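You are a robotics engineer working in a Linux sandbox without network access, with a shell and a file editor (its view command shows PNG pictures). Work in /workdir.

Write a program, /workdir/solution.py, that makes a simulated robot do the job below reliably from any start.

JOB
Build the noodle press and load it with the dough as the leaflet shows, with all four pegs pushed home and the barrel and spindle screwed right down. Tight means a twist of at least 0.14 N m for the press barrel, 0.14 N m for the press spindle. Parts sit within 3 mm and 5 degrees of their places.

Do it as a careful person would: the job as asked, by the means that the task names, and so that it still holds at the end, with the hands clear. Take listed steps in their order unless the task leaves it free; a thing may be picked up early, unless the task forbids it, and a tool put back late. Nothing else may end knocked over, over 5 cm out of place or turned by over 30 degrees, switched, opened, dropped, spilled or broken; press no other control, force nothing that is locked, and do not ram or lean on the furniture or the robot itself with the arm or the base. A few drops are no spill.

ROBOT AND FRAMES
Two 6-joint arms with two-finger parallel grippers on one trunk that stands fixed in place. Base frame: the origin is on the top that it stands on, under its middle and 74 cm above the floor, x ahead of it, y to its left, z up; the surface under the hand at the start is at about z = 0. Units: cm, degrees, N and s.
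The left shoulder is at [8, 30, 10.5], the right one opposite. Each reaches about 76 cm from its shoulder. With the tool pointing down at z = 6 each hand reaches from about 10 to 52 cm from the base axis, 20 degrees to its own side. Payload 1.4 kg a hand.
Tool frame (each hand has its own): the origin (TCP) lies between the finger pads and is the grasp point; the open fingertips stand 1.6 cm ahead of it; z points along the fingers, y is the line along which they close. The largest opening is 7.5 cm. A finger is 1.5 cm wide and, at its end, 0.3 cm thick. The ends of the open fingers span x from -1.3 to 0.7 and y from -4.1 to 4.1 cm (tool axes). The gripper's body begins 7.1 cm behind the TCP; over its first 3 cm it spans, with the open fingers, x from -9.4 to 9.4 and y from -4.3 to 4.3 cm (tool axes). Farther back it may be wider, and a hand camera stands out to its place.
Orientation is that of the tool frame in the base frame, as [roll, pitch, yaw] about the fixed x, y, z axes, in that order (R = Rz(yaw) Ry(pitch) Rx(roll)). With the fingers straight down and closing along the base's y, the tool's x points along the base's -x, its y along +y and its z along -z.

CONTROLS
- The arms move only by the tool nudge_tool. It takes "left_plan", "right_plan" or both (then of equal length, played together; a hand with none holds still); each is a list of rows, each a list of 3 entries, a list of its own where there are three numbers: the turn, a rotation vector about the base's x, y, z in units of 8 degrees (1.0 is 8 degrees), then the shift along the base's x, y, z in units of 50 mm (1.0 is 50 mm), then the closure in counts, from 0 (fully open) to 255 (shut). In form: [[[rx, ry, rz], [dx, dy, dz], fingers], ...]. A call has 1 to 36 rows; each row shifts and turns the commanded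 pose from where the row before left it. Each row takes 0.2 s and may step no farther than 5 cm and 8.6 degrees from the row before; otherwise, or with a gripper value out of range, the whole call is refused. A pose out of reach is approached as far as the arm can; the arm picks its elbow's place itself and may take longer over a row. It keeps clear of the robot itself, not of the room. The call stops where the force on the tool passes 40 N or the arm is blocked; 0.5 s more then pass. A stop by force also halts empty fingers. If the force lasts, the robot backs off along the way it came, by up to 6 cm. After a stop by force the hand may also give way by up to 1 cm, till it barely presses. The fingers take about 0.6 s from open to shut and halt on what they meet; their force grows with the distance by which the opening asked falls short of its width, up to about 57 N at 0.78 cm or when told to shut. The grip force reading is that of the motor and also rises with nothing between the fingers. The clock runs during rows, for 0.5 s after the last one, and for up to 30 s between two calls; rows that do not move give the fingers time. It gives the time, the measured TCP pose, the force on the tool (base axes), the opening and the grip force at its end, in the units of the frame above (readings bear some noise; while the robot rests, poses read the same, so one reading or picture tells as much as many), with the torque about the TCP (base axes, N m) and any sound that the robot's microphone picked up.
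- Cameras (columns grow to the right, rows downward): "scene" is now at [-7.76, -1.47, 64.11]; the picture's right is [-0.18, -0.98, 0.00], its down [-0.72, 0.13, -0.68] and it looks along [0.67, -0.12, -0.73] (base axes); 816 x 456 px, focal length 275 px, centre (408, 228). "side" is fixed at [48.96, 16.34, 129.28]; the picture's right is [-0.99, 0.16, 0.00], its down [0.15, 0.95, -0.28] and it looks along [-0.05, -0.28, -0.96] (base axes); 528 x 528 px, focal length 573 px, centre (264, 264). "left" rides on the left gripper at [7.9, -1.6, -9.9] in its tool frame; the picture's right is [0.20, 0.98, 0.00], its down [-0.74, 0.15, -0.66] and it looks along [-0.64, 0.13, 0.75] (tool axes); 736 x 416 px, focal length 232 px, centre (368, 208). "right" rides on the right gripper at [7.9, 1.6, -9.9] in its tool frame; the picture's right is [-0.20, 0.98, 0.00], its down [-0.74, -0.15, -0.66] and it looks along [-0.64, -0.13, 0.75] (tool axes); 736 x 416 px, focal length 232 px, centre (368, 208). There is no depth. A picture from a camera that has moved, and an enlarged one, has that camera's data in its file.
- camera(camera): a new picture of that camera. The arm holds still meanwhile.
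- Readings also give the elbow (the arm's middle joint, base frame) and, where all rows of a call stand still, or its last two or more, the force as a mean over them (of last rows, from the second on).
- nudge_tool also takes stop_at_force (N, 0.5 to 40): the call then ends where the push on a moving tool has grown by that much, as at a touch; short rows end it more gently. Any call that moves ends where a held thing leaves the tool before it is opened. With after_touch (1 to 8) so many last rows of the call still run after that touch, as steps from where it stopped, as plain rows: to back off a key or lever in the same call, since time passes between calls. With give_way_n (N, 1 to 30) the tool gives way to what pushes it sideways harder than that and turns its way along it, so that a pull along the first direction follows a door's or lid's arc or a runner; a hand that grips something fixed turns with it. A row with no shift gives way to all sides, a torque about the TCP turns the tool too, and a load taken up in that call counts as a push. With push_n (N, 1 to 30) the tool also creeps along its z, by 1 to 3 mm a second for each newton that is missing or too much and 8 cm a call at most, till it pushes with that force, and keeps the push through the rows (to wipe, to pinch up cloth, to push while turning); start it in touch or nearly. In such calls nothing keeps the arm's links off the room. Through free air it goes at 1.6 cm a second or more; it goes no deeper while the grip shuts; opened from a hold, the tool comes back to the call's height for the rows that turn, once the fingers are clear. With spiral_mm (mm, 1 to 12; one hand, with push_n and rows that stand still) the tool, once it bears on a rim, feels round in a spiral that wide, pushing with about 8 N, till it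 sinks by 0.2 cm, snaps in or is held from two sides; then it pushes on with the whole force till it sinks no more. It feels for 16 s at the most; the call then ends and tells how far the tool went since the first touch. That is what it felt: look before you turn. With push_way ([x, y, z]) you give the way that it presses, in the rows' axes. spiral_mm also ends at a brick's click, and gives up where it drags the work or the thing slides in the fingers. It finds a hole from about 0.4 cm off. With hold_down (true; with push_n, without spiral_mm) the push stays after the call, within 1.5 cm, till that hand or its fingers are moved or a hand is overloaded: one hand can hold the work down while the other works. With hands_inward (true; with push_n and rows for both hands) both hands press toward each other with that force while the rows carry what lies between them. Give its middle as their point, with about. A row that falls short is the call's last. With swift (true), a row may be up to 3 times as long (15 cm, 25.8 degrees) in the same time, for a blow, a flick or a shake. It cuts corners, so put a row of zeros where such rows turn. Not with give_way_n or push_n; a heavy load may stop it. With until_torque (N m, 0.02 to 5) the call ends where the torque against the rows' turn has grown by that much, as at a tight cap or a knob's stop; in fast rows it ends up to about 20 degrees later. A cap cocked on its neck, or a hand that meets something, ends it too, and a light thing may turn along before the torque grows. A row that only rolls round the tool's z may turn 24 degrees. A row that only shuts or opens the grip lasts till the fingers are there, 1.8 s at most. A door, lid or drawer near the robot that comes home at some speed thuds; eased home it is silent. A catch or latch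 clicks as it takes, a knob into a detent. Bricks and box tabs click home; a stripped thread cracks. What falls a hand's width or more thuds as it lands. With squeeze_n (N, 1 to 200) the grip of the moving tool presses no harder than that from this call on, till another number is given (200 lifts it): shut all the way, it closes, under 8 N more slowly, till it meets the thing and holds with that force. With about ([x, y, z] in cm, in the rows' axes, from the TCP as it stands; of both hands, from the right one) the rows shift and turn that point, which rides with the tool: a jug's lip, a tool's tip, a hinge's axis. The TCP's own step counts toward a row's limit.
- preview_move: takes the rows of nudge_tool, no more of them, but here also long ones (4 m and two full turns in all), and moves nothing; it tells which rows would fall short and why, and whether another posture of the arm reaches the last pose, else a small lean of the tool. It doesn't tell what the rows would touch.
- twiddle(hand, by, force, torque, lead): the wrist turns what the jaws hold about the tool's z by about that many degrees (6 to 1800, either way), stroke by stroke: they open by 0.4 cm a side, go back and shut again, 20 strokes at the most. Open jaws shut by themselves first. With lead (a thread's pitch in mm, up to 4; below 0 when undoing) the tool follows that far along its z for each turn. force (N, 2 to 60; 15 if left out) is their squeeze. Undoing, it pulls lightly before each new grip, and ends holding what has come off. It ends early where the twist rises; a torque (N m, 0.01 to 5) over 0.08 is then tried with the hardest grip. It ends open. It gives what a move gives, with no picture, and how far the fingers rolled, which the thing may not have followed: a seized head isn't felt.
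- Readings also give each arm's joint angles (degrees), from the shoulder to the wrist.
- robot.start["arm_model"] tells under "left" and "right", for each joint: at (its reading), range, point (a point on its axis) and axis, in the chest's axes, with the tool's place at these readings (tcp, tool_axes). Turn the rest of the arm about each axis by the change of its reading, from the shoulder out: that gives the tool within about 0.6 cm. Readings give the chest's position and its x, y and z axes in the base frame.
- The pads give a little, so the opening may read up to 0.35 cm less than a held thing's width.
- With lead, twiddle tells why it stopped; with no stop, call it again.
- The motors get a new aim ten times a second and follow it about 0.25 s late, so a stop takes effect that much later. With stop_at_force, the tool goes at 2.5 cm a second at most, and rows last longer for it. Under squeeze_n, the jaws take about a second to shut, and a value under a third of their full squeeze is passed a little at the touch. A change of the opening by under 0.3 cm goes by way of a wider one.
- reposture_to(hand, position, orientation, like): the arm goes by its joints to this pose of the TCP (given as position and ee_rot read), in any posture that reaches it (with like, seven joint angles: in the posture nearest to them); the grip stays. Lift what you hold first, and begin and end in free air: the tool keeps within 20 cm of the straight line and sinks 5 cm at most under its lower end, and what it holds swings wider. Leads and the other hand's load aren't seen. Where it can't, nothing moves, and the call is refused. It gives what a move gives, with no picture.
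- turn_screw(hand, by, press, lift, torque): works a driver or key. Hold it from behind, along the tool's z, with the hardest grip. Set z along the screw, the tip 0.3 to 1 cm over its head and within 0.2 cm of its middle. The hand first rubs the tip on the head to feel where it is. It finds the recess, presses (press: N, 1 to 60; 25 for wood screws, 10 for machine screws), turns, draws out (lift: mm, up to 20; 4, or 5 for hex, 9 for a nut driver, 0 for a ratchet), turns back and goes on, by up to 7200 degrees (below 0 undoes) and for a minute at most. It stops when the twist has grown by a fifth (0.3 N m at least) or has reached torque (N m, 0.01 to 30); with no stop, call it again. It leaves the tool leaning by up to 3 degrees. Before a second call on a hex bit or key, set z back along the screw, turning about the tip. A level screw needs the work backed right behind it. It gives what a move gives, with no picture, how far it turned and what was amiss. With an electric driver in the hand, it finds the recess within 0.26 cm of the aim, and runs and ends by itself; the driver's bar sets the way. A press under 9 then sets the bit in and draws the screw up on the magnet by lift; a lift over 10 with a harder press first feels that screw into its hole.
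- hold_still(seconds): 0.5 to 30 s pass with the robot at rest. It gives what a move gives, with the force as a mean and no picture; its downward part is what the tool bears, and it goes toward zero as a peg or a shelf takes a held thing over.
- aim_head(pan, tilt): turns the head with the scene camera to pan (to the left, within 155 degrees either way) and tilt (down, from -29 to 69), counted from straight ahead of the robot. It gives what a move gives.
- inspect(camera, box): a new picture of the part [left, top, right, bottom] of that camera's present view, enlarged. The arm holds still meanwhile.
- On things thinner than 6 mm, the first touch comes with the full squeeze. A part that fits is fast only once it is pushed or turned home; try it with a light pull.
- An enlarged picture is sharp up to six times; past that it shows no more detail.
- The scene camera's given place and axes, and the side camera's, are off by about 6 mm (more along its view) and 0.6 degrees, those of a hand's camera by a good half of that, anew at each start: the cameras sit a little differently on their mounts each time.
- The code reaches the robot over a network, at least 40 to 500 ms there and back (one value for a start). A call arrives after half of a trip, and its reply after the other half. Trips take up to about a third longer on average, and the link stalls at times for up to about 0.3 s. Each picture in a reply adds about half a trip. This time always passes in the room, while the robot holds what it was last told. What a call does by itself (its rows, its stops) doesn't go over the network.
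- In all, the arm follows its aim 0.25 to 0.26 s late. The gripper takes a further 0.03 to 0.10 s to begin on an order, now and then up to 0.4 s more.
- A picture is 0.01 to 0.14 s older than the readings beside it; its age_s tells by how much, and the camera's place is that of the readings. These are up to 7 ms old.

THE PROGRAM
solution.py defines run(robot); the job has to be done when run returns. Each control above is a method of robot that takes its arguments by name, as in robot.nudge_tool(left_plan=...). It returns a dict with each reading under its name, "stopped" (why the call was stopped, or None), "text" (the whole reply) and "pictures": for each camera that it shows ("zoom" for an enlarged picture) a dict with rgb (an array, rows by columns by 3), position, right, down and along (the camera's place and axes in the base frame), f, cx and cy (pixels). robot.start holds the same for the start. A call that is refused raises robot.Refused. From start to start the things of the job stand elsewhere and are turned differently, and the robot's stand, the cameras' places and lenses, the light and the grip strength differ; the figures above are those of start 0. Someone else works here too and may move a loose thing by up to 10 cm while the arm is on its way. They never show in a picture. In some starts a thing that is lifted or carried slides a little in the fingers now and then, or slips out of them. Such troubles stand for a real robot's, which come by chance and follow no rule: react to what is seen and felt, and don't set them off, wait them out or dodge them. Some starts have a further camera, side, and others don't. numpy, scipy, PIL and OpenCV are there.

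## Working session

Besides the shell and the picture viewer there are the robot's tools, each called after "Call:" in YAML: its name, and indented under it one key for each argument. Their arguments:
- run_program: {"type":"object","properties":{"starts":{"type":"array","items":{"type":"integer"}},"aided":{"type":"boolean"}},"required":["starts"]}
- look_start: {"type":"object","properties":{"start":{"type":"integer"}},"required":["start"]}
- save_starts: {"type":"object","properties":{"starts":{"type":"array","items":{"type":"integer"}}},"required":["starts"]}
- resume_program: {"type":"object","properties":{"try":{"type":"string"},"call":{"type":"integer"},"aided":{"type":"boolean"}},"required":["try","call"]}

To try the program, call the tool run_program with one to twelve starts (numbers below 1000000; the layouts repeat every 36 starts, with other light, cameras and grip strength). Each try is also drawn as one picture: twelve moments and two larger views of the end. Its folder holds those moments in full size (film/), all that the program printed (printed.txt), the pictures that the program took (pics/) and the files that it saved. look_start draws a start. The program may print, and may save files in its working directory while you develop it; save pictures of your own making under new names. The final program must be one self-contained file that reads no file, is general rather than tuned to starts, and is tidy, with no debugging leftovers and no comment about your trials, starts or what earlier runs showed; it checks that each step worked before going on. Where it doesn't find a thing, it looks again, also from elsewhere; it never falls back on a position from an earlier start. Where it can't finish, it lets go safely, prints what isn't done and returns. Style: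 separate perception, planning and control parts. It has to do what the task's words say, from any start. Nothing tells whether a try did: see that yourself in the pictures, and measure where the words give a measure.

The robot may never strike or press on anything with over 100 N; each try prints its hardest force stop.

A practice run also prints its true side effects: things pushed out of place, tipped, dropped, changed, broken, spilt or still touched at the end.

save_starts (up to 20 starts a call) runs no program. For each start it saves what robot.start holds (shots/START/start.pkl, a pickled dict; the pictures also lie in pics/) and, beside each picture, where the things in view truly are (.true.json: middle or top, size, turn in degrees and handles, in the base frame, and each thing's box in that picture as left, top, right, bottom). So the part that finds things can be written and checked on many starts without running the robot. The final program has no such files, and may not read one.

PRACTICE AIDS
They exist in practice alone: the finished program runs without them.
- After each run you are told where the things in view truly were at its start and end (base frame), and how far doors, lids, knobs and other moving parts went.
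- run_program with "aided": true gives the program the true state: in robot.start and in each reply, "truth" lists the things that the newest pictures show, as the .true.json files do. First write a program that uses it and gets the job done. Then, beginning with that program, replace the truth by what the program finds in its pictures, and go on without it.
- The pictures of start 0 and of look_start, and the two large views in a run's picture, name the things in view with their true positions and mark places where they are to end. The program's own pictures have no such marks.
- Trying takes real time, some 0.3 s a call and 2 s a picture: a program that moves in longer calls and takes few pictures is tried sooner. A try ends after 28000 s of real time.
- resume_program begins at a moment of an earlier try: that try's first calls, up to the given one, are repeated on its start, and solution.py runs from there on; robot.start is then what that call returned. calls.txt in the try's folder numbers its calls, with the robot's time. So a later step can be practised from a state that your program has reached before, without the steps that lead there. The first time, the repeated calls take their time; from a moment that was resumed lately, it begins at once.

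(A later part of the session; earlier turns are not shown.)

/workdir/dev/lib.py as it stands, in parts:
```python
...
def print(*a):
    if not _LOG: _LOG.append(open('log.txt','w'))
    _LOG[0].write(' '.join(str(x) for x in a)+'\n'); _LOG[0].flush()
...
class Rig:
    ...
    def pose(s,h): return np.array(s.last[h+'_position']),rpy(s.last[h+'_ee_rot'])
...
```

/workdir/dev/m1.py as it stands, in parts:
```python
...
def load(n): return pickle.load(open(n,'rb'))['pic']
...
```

View /workdir/pics/b.png

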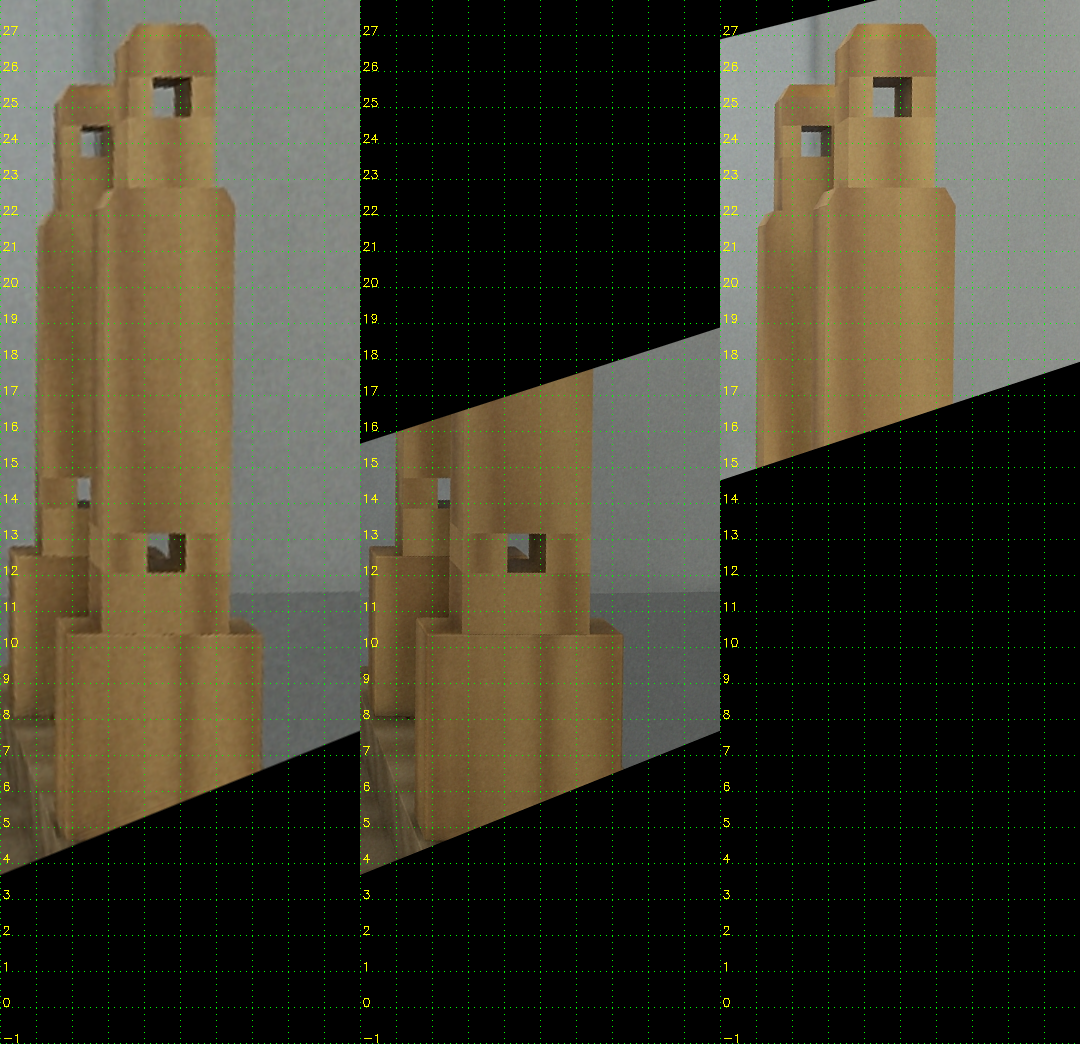

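```bash
cd /workdir; cat > src/10_geometry.py <<'E'
"""Builds the noodle press of the leaflet and loads it with the dough.

Parts: geometry, models, perception, planning, control, and the job itself.
Units are cm and degrees; a pose is a 4 x 4 matrix in the robot's base frame.
"""
import itertools

import cv2
import numpy as np
from scipy.spatial import ConvexHull
from scipy.spatial.transform import Rotation

# ======================================================================
# Geometry
# ======================================================================

RAD = np.pi / 180
UP = np.array([0.0, 0.0, 1.0])


def _turn_about(axis, degrees):
    i, j = (axis + 1) % 3, (axis + 2) % 3
    angle = np.asarray(degrees, float) * RAD
    T = np.zeros(angle.shape + (4, 4))
    T[..., axis, axis] = T[..., 3, 3] = 1
    T[..., i, i] = T[..., j, j] = np.cos(angle)
    T[..., j, i] = np.sin(angle)
    T[..., i, j] = -T[..., j, i]
    return T


def rot_x(degrees):
    return _turn_about(0, degrees)


def rot_y(degrees):
    return _turn_about(1, degrees)


def rot_z(degrees):
    return _turn_about(2, degrees)


def shift(x, y=None, z=None):
    T = np.eye(4)
    T[:3, 3] = x if y is None else (x, y, z)
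    return T


def inverse(T):
    out = np.eye(4)
    out[:3, :3] = T[:3, :3].T
    out[:3, 3] = -T[:3, :3].T @ T[:3, 3]
    return out


def apply(T, points):
    return np.asarray(points, float) @ T[:3, :3].T + T[:3, 3]


def unit(v):
    v = np.asarray(v, float)
    return v / np.maximum(np.linalg.norm(v, axis=-1, keepdims=True), 1e-9)


def length(v):
    return float(np.linalg.norm(v))


def wrap(degrees, period=360.0):
    return (degrees + period / 2) % period - period / 2


def azimuth(v):
    return float(np.arctan2(v[1], v[0]) / RAD)


def yaw_of(T):
    return azimuth(T[:3, 0])


def angle_between(a, b):
    return float(np.arccos(np.clip(unit(a) @ unit(b), -1, 1)) / RAD)


def tilt_of(T):
    return angle_between(T[:3, 2], UP)


def level(T):
    """The pose with the same origin and heading, standing upright."""
    return shift(T[:3, 3]) @ rot_z(yaw_of(T))


def moved(T, step):
    """T turned about its origin by step[:3] (radians) and shifted by step[3:]."""
    out = T.copy()
    out[:3, :3] = Rotation.from_rotvec(step[:3]).as_matrix() @ T[:3, :3]
    out[:3, 3] += step[3:]
    return out


def step_between(A, B):
    """The step that moves pose A to pose B."""
    turn = Rotation.from_matrix(B[:3, :3] @ A[:3, :3].T).as_rotvec()
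    return np.r_[turn, B[:3, 3] - A[:3, 3]]


def distance_between(A, B):
    """How far two poses lie apart: cm and degrees."""
    step = step_between(A, B)
    return length(step[3:]), length(step[:3]) / RAD


def turned_about(point, axis, degrees):
    """The motion that turns the world about an axis through a point."""
    turn = moved(np.eye(4), np.r_[unit(axis) * degrees * RAD, 0, 0, 0])
    return shift(point) @ turn @ shift(-np.asarray(point, float))


def spread(turn, move):
    """Covariance of a step from standard deviations in degrees and cm."""
    return np.diag(np.r_[np.broadcast_to(turn, 3) * RAD, np.broadcast_to(move, 3)] ** 2)
E
cat > src/20_shapes.py <<'E'


# ======================================================================
# Models: shapes of the parts and of the hand
# ======================================================================

class Shape:
    """A rigid thing: convex solids, and the edges that a camera sees on it."""

    def __init__(self, spacing=0.3):
        self.spacing = spacing
        self.corners = []          # vertices of each convex solid
        self.planes = []           # its faces as rows (normal, offset)
        self.points = np.zeros((0, 3))
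        self.tangents = np.zeros((0, 3))
        self.weights = np.zeros(0)
        self.cones = []            # (frame, r0, z0, r1, z1): their outlines depend on the view

    def solid(self, corners):
        corners = np.asarray(corners, float)
        self.corners.append(corners)
        self.planes.append(np.unique(np.round(ConvexHull(corners).equations, 6), axis=0))
        return self

    def block(self, low, high):
        return self.solid(list(itertools.product(*zip(low, high))))

    def _add(self, points, tangents, weight):
        self.points = np.r_[self.points, points]
        self.tangents = np.r_[self.tangents, np.broadcast_to(tangents, points.shape)]
        self.weights = np.r_[self.weights, np.full(len(points), weight)]

    def line(self, a, b, weight=1.0):
        a, b = np.asarray(a, float), np.asarray(b, float)
        if length(b - a) > 0.2:
            count = int(np.ceil(np.clip(length(b - a) / self.spacing, 1, 30)))
            self._add(a + np.outer((np.arange(count) + 0.5) / count, b - a), unit(b - a), weight)

    def loop(self, corners, weight=1.0):
        for a, b in zip(corners, np.roll(corners, -1, axis=0)):
            self.line(a, b, weight)

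    def ring(self, radius, z, weight=1.0, frame=np.eye(4)):
        count = int(np.clip(2 * np.pi * radius / self.spacing, 16, 80))
        angle = np.arange(count) * 2 * np.pi / count
        c, s = np.cos(angle), np.sin(angle)
        self._add(apply(frame, np.c_[radius * c, radius * s, np.full(count, z)]),
                  np.c_[-s, c, 0 * c] @ frame[:3, :3].T, weight)

    def loft(self, sections, frame=np.eye(4), crease=0.4):
        """A square bar from sections (z, half width along x, half width along y)."""
        rims = [apply(frame, rectangle(hx, hy, z)) for z, hx, hy in sections]
        for k, rim in enumerate(rims):
            near = [sections[n] for n in (k - 1, k + 1) if 0 <= n < len(sections)]
            for side in range(4):
                across = 2 if side % 2 == 0 else 1
                flush = len(near) == 2 and all(abs(n[across] - sections[k][across]) < 1e-6 for n in near)
                if not flush:
                    self.line(rim[side], rim[(side + 1) % 4], 1.0 if len(near) == 1 else crease)
        for k in range(len(rims) - 1):
            for a, b in zip(rims[k], rims[k + 1]):
                self.line(a, b)
            if sections[k + 1][0] - sections[k][0] > 1e-6:
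                self.solid(np.r_[rims[k], rims[k + 1]])
        return self

    def lathe(self, profile, frame=np.eye(4)):
        """A turned body from profile points (radius, z, weight of the ring there)."""
        angle = np.arange(16) * np.pi / 8
        circle = np.c_[np.cos(angle), np.sin(angle), 0 * angle]
        for radius, z, weight in profile:
            if weight:
                self.ring(radius, z, weight, frame)
        for (r0, z0, _), (r1, z1, _) in zip(profile, profile[1:]):
            if z1 - z0 > 1e-6:
                self.solid(apply(frame, np.r_[circle * r0 + UP * z0, circle * r1 + UP * z1]))
                if z1 - z0 > 0.35:
                    self.cones.append((frame, r0, z0, r1, z1))
        return self

    def edges(self, eye):
        """Points, tangents and weights of the edges and outlines for an eye in the shape's frame."""
        points, tangents, weights = [self.points], [self.tangents], [self.weights]
        for frame, r0, z0, r1, z1 in self.cones:
            e = apply(inverse(frame), eye)
            cosine = (r0 + (r1 - r0) / (z1 - z0) * (e[2] - z0)) / max(length(e[:2]), 1e-6)
            if abs(cosine) < 0.98:
                count = int(np.ceil(np.hypot(z1 - z0, r1 - r0) / self.spacing))
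                for side in (-1, 1):
                    angle = np.arctan2(e[1], e[0]) + side * np.arccos(cosine)
                    out = np.array([np.cos(angle), np.sin(angle), 0])
                    a, b = apply(frame, [out * r0 + UP * z0, out * r1 + UP * z1])
                    points.append(a + np.outer((np.arange(count) + 0.5) / count, b - a))
                    tangents.append(np.tile(unit(b - a), (count, 1)))
                    weights.append(np.ones(count))
        return np.concatenate(points), np.concatenate(tangents), np.concatenate(weights)

    def hides(self, eye, points, grow=-0.02):
        """Which points lie behind the shape for this eye; all in the shape's frame."""
        hidden = np.zeros(len(points), bool)
        for planes in self.planes:
            start = planes[:, :3] @ eye + planes[:, 3] - grow
            rate = (points - eye) @ planes[:, :3].T
            with np.errstate(divide='ignore', invalid='ignore'):
                cross = -start / rate
            enter = np.where(rate < 0, cross, 0).max(1)
            leave = np.where(rate >= 0, cross, 1).min(1)
            hidden |= np.maximum(enter, 0) < np.minimum(leave, 1)
        return hidden

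    def vertices(self):
        return np.concatenate(self.corners)


def rectangle(hx, hy, z, x=0.0, y=0.0):
    return np.array([[x - hx, y - hy, z], [x + hx, y - hy, z], [x + hx, y + hy, z], [x - hx, y + hy, z]])
E
cat > src/30_fit.py <<'E'


# ======================================================================
# Perception: fitting the models to the edges in pictures
# ======================================================================

class Estimate:
    """A pose with the covariance of its error; without one it counts as known."""

    def __init__(self, T, cov=None):
        self.T = T.copy()
        self.cov = cov


class View:
    """A picture with the place of the camera that took it."""
    COLOUR_AXES = np.array([[0.3, 0.5, 0.2], [1.3, -1.3, 0.0], [0.5, 0.5, -1.0]], np.float32)

    def __init__(self, picture, camera, covers=()):
        self.rgb = picture['rgb']
        self.f = float(picture['f'])
        self.centre = np.array([picture['cx'], picture['cy']], float) - 0.5
        self.size = np.array(self.rgb.shape[1::-1])
        self.camera = camera
        self.covers = list(covers)     # (shape, pose, margin) of what may stand in the way
        self._smooth = {}

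    @property
    def eye(self):
        return self.camera.T[:3, 3]

    def local(self, points):
        return (np.asarray(points, float) - self.eye) @ self.camera.T[:3, :3]

    def project(self, points):
        p = self.local(points)
        return self.centre + self.f * p[..., :2] / np.maximum(p[..., 2:], 1e-3)

    def rays(self, pixels):
        p = (np.asarray(pixels, float) - self.centre) / self.f
        return np.concatenate([p, np.ones(p.shape[:-1] + (1,))], -1) @ self.camera.T[:3, :3].T

    def on_plane(self, pixels, z):
        rays = self.rays(pixels)
        return self.eye + rays * ((z - self.eye[2]) / np.minimum(rays[..., 2:], -1e-3))

    def inside(self, pixels, border=3):
        return np.all((pixels >= border) & (pixels <= self.size - 1 - border), -1)

    def pixels_per_cm(self, point):
        return self.f / max(self.local(point)[2], 3.0)

    def smooth(self, blur):
        """Brightness and two colour differences, blurred by about so many pixels."""
        blur = 0.7 * 1.6 ** max(0, round(np.log(max(blur, 0.7) / 0.7) / np.log(1.6)))
        if blur not in self._smooth:
            image = self.rgb.astype(np.float32) @ self.COLOUR_AXES.T
            self._smooth[blur] = cv2.GaussianBlur(image, (0, 0), blur)
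        return self._smooth[blur]

    def covered(self, points, skip=None):
        hidden = np.zeros(len(points), bool)
        for shape, T, margin in self.covers:
            if T is not skip:
                back = inverse(T)
                hidden |= shape.hides(apply(back, self.eye), apply(back, points), margin)
        return hidden


def sample(image, pixels):
    """The image's values at pixels given as an array of shape (rows, columns, 2)."""
    return cv2.remap(image, pixels.astype(np.float32), None, cv2.INTER_LINEAR, borderMode=cv2.BORDER_REPLICATE)


class Sight:
    """One shape as one view shows it."""
    CONTRAST = 9.0      # a step of so many grey levels counts as half an edge

    def __init__(self, view, shape, pose, others=()):
        self.view, self.shape, self.pose = view, shape, pose
        self.others = others           # (shape, estimate) of fitted things that may hide this one

    def trace(self):
        """Works out which edge points are in sight, and their normals in the picture."""
        view, T = self.view, self.pose.T
        eye = apply(inverse(T), view.eye)
        points, tangents, weights = self.shape.edges(eye)
        world = apply(T, points)
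        pixels = view.project(world)
        along = view.project(world + 0.1 * tangents @ T[:3, :3].T) - pixels
        stretch = np.linalg.norm(along, axis=1) * view.local(world)[:, 2] / (0.1 * view.f)
        keep = np.flatnonzero(view.inside(pixels) & (view.local(world)[:, 2] > 2) & (stretch > 0.15))
        keep = keep[~self.shape.hides(eye, points[keep])]
        keep = keep[~view.covered(world[keep])]
        for shape, other in self.others:
            back = inverse(other.T)
            keep = keep[~shape.hides(apply(back, view.eye), apply(back, world[keep]))]
        self.points, self.pixels = points[keep], pixels[keep]
        self.along = unit(along[keep])
        self.normals = self.along[:, ::-1] * [-1, 1]
        side = 0.06 * unit(np.cross(tangents[keep], self.points - eye))
        behind = [self.shape.hides(eye, eye + 3 * (self.points + s * side - eye), 0.0) for s in (1, -1)]
        self.outline = behind[0] != behind[1]
        self.weights = np.where(self.outline, 1.0, 0.6 * weights[keep]) * np.minimum(stretch[keep] + 0.2, 1)
        return len(keep)

    def search(self, reach):
        """Finds the three strongest edges within reach (pixels) across each point."""
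        step = max(reach / 8, 0.6)
        count = int(np.ceil(reach / step)) + 3
        offsets = np.arange(-count, count + 1) * step
        image = self.view.smooth(step * 0.8)
        line = self.pixels[:, None] + offsets[None, :, None] * self.normals[:, None]
        values = sum(sample(image, line + k * max(step, 1.5) * self.along[:, None]) for k in (-1, 0, 1)) / 3
        rise = np.linalg.norm(values[:, 4:] + values[:, 3:-1] - values[:, 1:-3] - values[:, :-4], axis=2) / 2
        left, mid, right = rise[:, :-2], rise[:, 1:-1], rise[:, 2:]
        peaks = np.where((mid >= left) & (mid > right), mid, 0)
        fine = 0.5 * (left - right) / np.minimum(left - 2 * mid + right, -1e-3)
        best = np.argsort(-peaks, axis=1)[:, :3]
        found = np.take_along_axis(peaks, best, 1)
        self.offsets = np.take_along_axis(offsets[3:-3] + np.clip(fine, -0.5, 0.5) * step, best, 1)
        self.strengths = (found / (found + self.CONTRAST)) ** 2

    def equations(self, sigma):
        """Residuals, their weights, and their gradients with respect to the world points."""
        view = self.view
        world = apply(self.pose.T, self.points)
        local = view.local(world)
        residuals = np.sum((view.project(world) - self.pixels) * self.normals, 1)[:, None] - self.offsets
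        likely = self.strengths * np.exp(-0.5 * (residuals / sigma) ** 2)
        share = likely / (likely.sum(1, keepdims=True) + 0.08)
        self.support = share.sum(1)
        residual = (share * residuals).sum(1) / np.maximum(self.support, 1e-9)
        slope = np.c_[self.normals, -np.sum(self.normals * local[:, :2], 1) / local[:, 2]] * view.f / local[:, 2:]
        return world, residual, self.weights * self.support, slope @ view.camera.T[:3, :3].T

    def quality(self):
        """The share of the outline and of the marked edges that the picture bears out."""
        if self.weights.sum() < 6:
            return 0.0
        return float(self.weights @ self.support / self.weights.sum())

    def scale(self):
        return self.view.pixels_per_cm(apply(self.pose.T, self.shape.vertices().mean(0)))


def fit(sights, reaches=(0.4, 0.2, 0.1), priors=None):
    """Moves the unknown poses of things and cameras till the models lie on the pictures' edges.

    Each estimate ends with its new covariance. priors maps an estimate to the pose that it
    is expected at, if that is not where it begins."""
    unknown = []
    for sight in sights:
        for estimate in (sight.pose, sight.view.camera):
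            if estimate.cov is not None and estimate not in unknown:
                unknown.append(estimate)
    slot = {estimate: slice(6 * k, 6 * k + 6) for k, estimate in enumerate(unknown)}
    expected = {estimate: (priors or {}).get(estimate, estimate.T).copy() for estimate in unknown}
    stiffness = {estimate: np.linalg.inv(estimate.cov) for estimate in unknown}
    size = 6 * len(unknown)
    H = None
    for stage, reach in enumerate(reaches):
        seen = [sight for sight in sights if sight.trace()]
        pixels = [max(reach * sight.scale(), 2.4 + 1.2 * (len(reaches) - 1 - stage)) for sight in seen]
        for sight, span in zip(seen, pixels):
            sight.search(span)
        for share in (0.6, 0.45, 0.35, 0.3):
            H, g = np.zeros((size, size)), np.zeros(size)
            for estimate in unknown:
                H[slot[estimate], slot[estimate]] = stiffness[estimate]
                g[slot[estimate]] = stiffness[estimate] @ step_between(expected[estimate], estimate.T)
            for sight, span in zip(seen, pixels):
                world, residual, weight, slope = sight.equations(share * span)
                J = np.zeros((len(world), size))
                for estimate, sign in ((sight.pose, 1), (sight.view.camera, -1)):
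                    if estimate in slot:
                        J[:, slot[estimate]] = sign * np.c_[np.cross(world - estimate.T[:3, 3], slope), slope]
                weight = weight / (0.9 ** 2 + (0.04 * sight.scale()) ** 2)
                H += J.T @ (J * weight[:, None])
                g += J.T @ (weight * residual)
            if size:
                step = -np.linalg.solve(H, g)
                for estimate in unknown:
                    estimate.T = moved(estimate.T, step[slot[estimate]])
    if size:
        cov = np.linalg.inv(H)
        for estimate in unknown:
            estimate.cov = cov[slot[estimate], slot[estimate]]
    return [sight.quality() for sight in sights]


class EdgeMap:
    """Coarse maps of edge strength by direction, for searching a wider area."""
    DIRECTIONS = 8

    def __init__(self, view, shrink):
        self.shrink = shrink = max(shrink, 1.0)
        image = cv2.resize(view.smooth(0.7 * shrink), None, fx=1 / shrink, fy=1 / shrink)
        gx, gy = (cv2.Sobel(image, cv2.CV_32F, *d) / 3 for d in ((1, 0), (0, 1)))
        xx, xy, yy = (gx * gx).sum(2), (gx * gy).sum(2), (gy * gy).sum(2)
        total = np.sqrt(xx + yy)
        maps = []
        for angle in np.arange(self.DIRECTIONS) * np.pi / self.DIRECTIONS:
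            c, s = float(np.cos(angle)), float(np.sin(angle))
            aligned = (c * c * xx + 2 * c * s * xy + s * s * yy) / (xx + yy + 1e-3)
            strength = total / (total + 20) * aligned ** 3
            maps.append(cv2.GaussianBlur(strength, (0, 0), 0.8) - cv2.GaussianBlur(strength, (0, 0), 4) * 0.6)
        self.maps = np.array(maps)

    def best_shift(self, sights, reach):
        """The shift in pixels, within reach, that lays the traced sights best on edges, and its score."""
        n = int(np.ceil(reach / self.shrink)) + 1
        padded = np.pad(self.maps, ((0, 0), (n + 1, n + 1), (n + 1, n + 1)))
        total, weight = np.zeros((2 * n + 1, 2 * n + 1), np.float32), 0.0
        for sight in sights:
            cells = np.round((sight.pixels + 0.5) / self.shrink + 0.5).astype(int)
            ways = np.round(np.arctan2(*sight.normals.T[::-1]) / np.pi * self.DIRECTIONS).astype(int)
            for (u, v), way, w in zip(cells, ways % self.DIRECTIONS, sight.weights):
                total += w * padded[way, v:v + 2 * n + 1, u:u + 2 * n + 1]
            weight += sight.weights.sum()
        total -= 0.02 * weight * np.add.outer(*[np.linspace(-1, 1, 2 * n + 1) ** 2] * 2)
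        v, u = np.unravel_index(total.argmax(), total.shape)
        return np.array([u - n, v - n]) * self.shrink, total[v, u] / (weight + 5)
E
cat > src/25_parts.py <<'E'


DIM=dict(base_h=2.7,mort_x=0.85,mort_y=1.55,pitch=8.05,ring_o=3.55,ring_i=3.2,ring_h=3.2,
  bed_h=1.7,bslot_x=.88,bslot_y=1.87,col_o=2.0,col_i=1.65,col_h=2.6,
  mslot_x=.88,mslot_y=1.27,nut_o=1.4,nut_i=.77,
  p_ten=2.2,p_tenw=1.5,p_low=2.8,p_s1=8.6,p_mid=1.8,p_s2=20.8,p_c2=.55,p_s2w=1.52,p_top=1.2,p_ct=.5,p_tw=.85,p_tt=.5,p_hw=.53,p_h1=10.2,p_h2=22.8,p_hh=1.1,p_t=.8)
def make(d):
    S={}
    s=Shape(.5).loft([(0,11.5,5.5),(d['base_h'],11.5,5.5)])
    for k in (-1,1): s.loop(rectangle(d['mort_x'],d['mort_y'],d['base_h'],k*d['pitch']),1.6)
    s.ring(d['ring_o'],d['ring_h'],.2); s.ring(d['ring_o'],d['base_h'],.2); S['base']=s
    s=Shape(.5).loft([(0,11.5,2.8),(d['bed_h'],11.5,2.8)])
    for k in (-1,1): s.loop(rectangle(d['bslot_x'],d['bslot_y'],d['bed_h'],k*d['pitch']),1.6)
    s.spacing=.3; s.lathe([(d['col_o'],d['bed_h'],.8),(d['col_o'],d['col_h'],1.5)]); s.ring(d['col_i'],d['col_h'],1.5); S['bed']=s
    s=Shape(.5).loft([(0,11.5,2.1),(2,11.5,2.1)])
    for k in (-1,1): s.loop(rectangle(d['mslot_x'],d['mslot_y'],2,k*d['pitch']),1.6)
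    s.spacing=.3; s.ring(d['nut_o'],2,1.5); s.ring(d['nut_i'],2,1.5); S['beam']=s
    t=d['p_t']
    s=Shape(.4).loft([(0,t,d['p_tenw']),(d['p_ten'],t,d['p_tenw']),(d['p_ten'],t,d['p_low']),(d['p_s1'],t,d['p_low']),(d['p_s1'],t,d['p_mid']),(d['p_s2']-d['p_c2'],t,d['p_mid']),(d['p_s2'],t,d['p_s2w']),(d['p_s2'],t,d['p_top']),(25.3-d['p_ct'],t,d['p_top']),(25.3,d['p_tt'],d['p_tw'])])
    for k in (-1,1):
        for z in (d['p_h1'],d['p_h2']):
            w=d['p_hw']; s.loop(np.array([[k*t,-w,z],[k*t,w,z],[k*t,w,z+d['p_hh']],[k*t,-w,z+d['p_hh']]]),1.6)
    S['post']=s
    return S
E
cat > dev/pv.py <<'E'
import pickle,glob,sys,time
def L(*names):
    return ''.join(open(f).read() for n in names for f in sorted(glob.glob('/workdir/src/%s*.py'%n)))
def camT(c):
    T=np.eye(4); R=np.c_[c['right'],c['down'],c['along']]; U,_,V=np.linalg.svd(R); T[:3,:3]=U@V; T[:3,3]=c['position']; return T
def draw(view,sights,name=None,scale=1):
    im=cv2.resize(view.rgb,None,fx=scale,fy=scale,interpolation=cv2.INTER_CUBIC).copy()
    for s in sights:
        if s.view is not view or not len(s.points): continue
        u=(view.project(apply(s.pose.T,s.points))+.5)*scale-.5
        sup=s.support if len(getattr(s,'support',[]))==len(u) else np.ones(len(u))
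        for p,w in zip(u,sup): cv2.circle(im,(int(p[0]*16),int(p[1]*16)),12,(0,255,0) if w>.5 else (255,0,255),-1,cv2.LINE_AA,4)
    if name: cv2.imwrite(name,im[...,::-1])
    return im
def sheet(ims,cols,name):
    w=max(i.shape[1] for i in ims);h=max(i.shape[0] for i in ims)
    o=np.zeros((((len(ims)-1)//cols+1)*h,cols*w,3),np.uint8)
    for k,i in enumerate(ims): o[(k//cols)*h:(k//cols)*h+i.shape[0],(k%cols)*w:(k%cols)*w+i.shape[1]]=i
    cv2.imwrite(name,o[...,::-1])
def true_pose(t):
    return shift(t['centre'][0],t['centre'][1],t['foot_top_z'][0])@rot_z(t['yaw'])
E
cat > dev/f1.py <<'E'
exec(open('/workdir/dev/pv.py').read()); exec(L('10','20','25','30'))
np.set_printoptions(precision=2,suppress=True,linewidth=200)
S=make(DIM); ims=[]
for st in (12,14,18,5):
    d='/workdir/runs/007_start%d/'%st; tr=pickle.load(open(d+'start.pkl','rb'))['truth']
    pics={n:pickle.load(open(d+'sc_%s.pkl'%n,'rb'))['pic'] for n in S}
    cam=Estimate(camT(pics['base']),spread(.6,.6)); c0=cam.T.copy()
    V={n:View(p,cam) for n,p in pics.items()}
    sights=[];E=[]
    for t in tr:
        n=t['name'].split()[-1]
        if n in S:
            e=Estimate(true_pose(t),spread([.01,.01,.3],[.03,.03,.01 if n!='post' else .03])); E.append((n,e,e.T.copy()))
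            sights.append(Sight(V[n],S[n],e))
    t0=time.time()
    s=sights[0]; s.trace(); sh,sc=EdgeMap(s.view,3).best_shift([s],50)
    cam.T=cam.T@rot_y(-sh[0]/s.view.f/RAD)@rot_x(sh[1]/s.view.f/RAD)
    q=fit(sights,(.8,.4,.2,.1),{cam:c0}); st_=step_between(c0,cam.T)
    print(st,sh,np.array(q),st_[:3]/RAD,st_[3:],time.time()-t0)
    for n,e,T in E: x=step_between(T,e.T); print('  ',n,x[:3]/RAD,x[3:])
    if st==12: ims=[draw(v,sights) for v in V.values()]
sheet(ims,2,'/workdir/pics/a.png')
E
python3 dev/f1.py
```

```text
12 [-3  0] [0.86 0.73 0.74 0.81 0.83] [ 0.36  0.15 -0.5 ] [-0.18 -0.19  0.34] 0.12464189529418945
   base [ 0.   -0.    0.07] [ 0.02 -0.01  0.  ]
   post [0.   0.   0.11] [-0.   -0.02 -0.01]
   post [ 0.   -0.    0.08] [-0.01 -0.02 -0.02]
   bed [-0.  0. -0.] [0.02 0.03 0.  ]
   beam [-0.   -0.    0.02] [-0.02  0.02 -0.  ]
14 [-6  6] [0.85 0.71 0.74 0.77 0.84] [-0.   -0.48 -0.14] [-0.03 -0.31 -0.62] 0.09148263931274414
   base [-0.    0.    0.18] [-0.01 -0.06  0.  ]
   post [-0.   -0.    0.17] [-0.01  0.   -0.  ]
   post [-0.   -0.    0.22] [-0.01  0.01 -0.  ]
   bed [-0.    0.    0.16] [0.04 0.04 0.  ]
   beam [0.   0.   0.18] [-0.01  0.   -0.  ]
18 [-12   6] [0.83 0.71 0.71 0.8  0.83] [ 0.36 -0.12 -0.51] [ 0.64 -0.61 -0.55] 0.08774161338806152
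   base [ 0.   -0.   -0.02] [ 0.02 -0.01  0.  ]
   post [0.   0.   0.08] [ 0.01 -0.01  0.01]
   post [0.   0.   0.22] [-0.01 -0.04 -0.03]
   bed [-0.    0.    0.06] [0.04 0.01 0.  ]
   beam [-0.    0.    0.08] [-0.05  0.05 -0.  ]
5 [9 3] [0.83 0.66 0.71 0.81 0.82] [ 0.23 -0.16 -0.1 ] [ 0.28  0.47 -0.79] 0.09350466728210449
   base [ 0.   -0.    0.13] [-0.02 -0.03 -0.  ]
   post [0.   0.   0.05] [-0.02  0.03  0.02]
   post [0.   0.   0.09] [ 0.02 -0.02  0.01]
   bed [-0.    0.   -0.17] [0.01 0.04 0.  ]
   beam [-0.    0.   -0.16] [ 0.01 -0.02 -0.  ]
```

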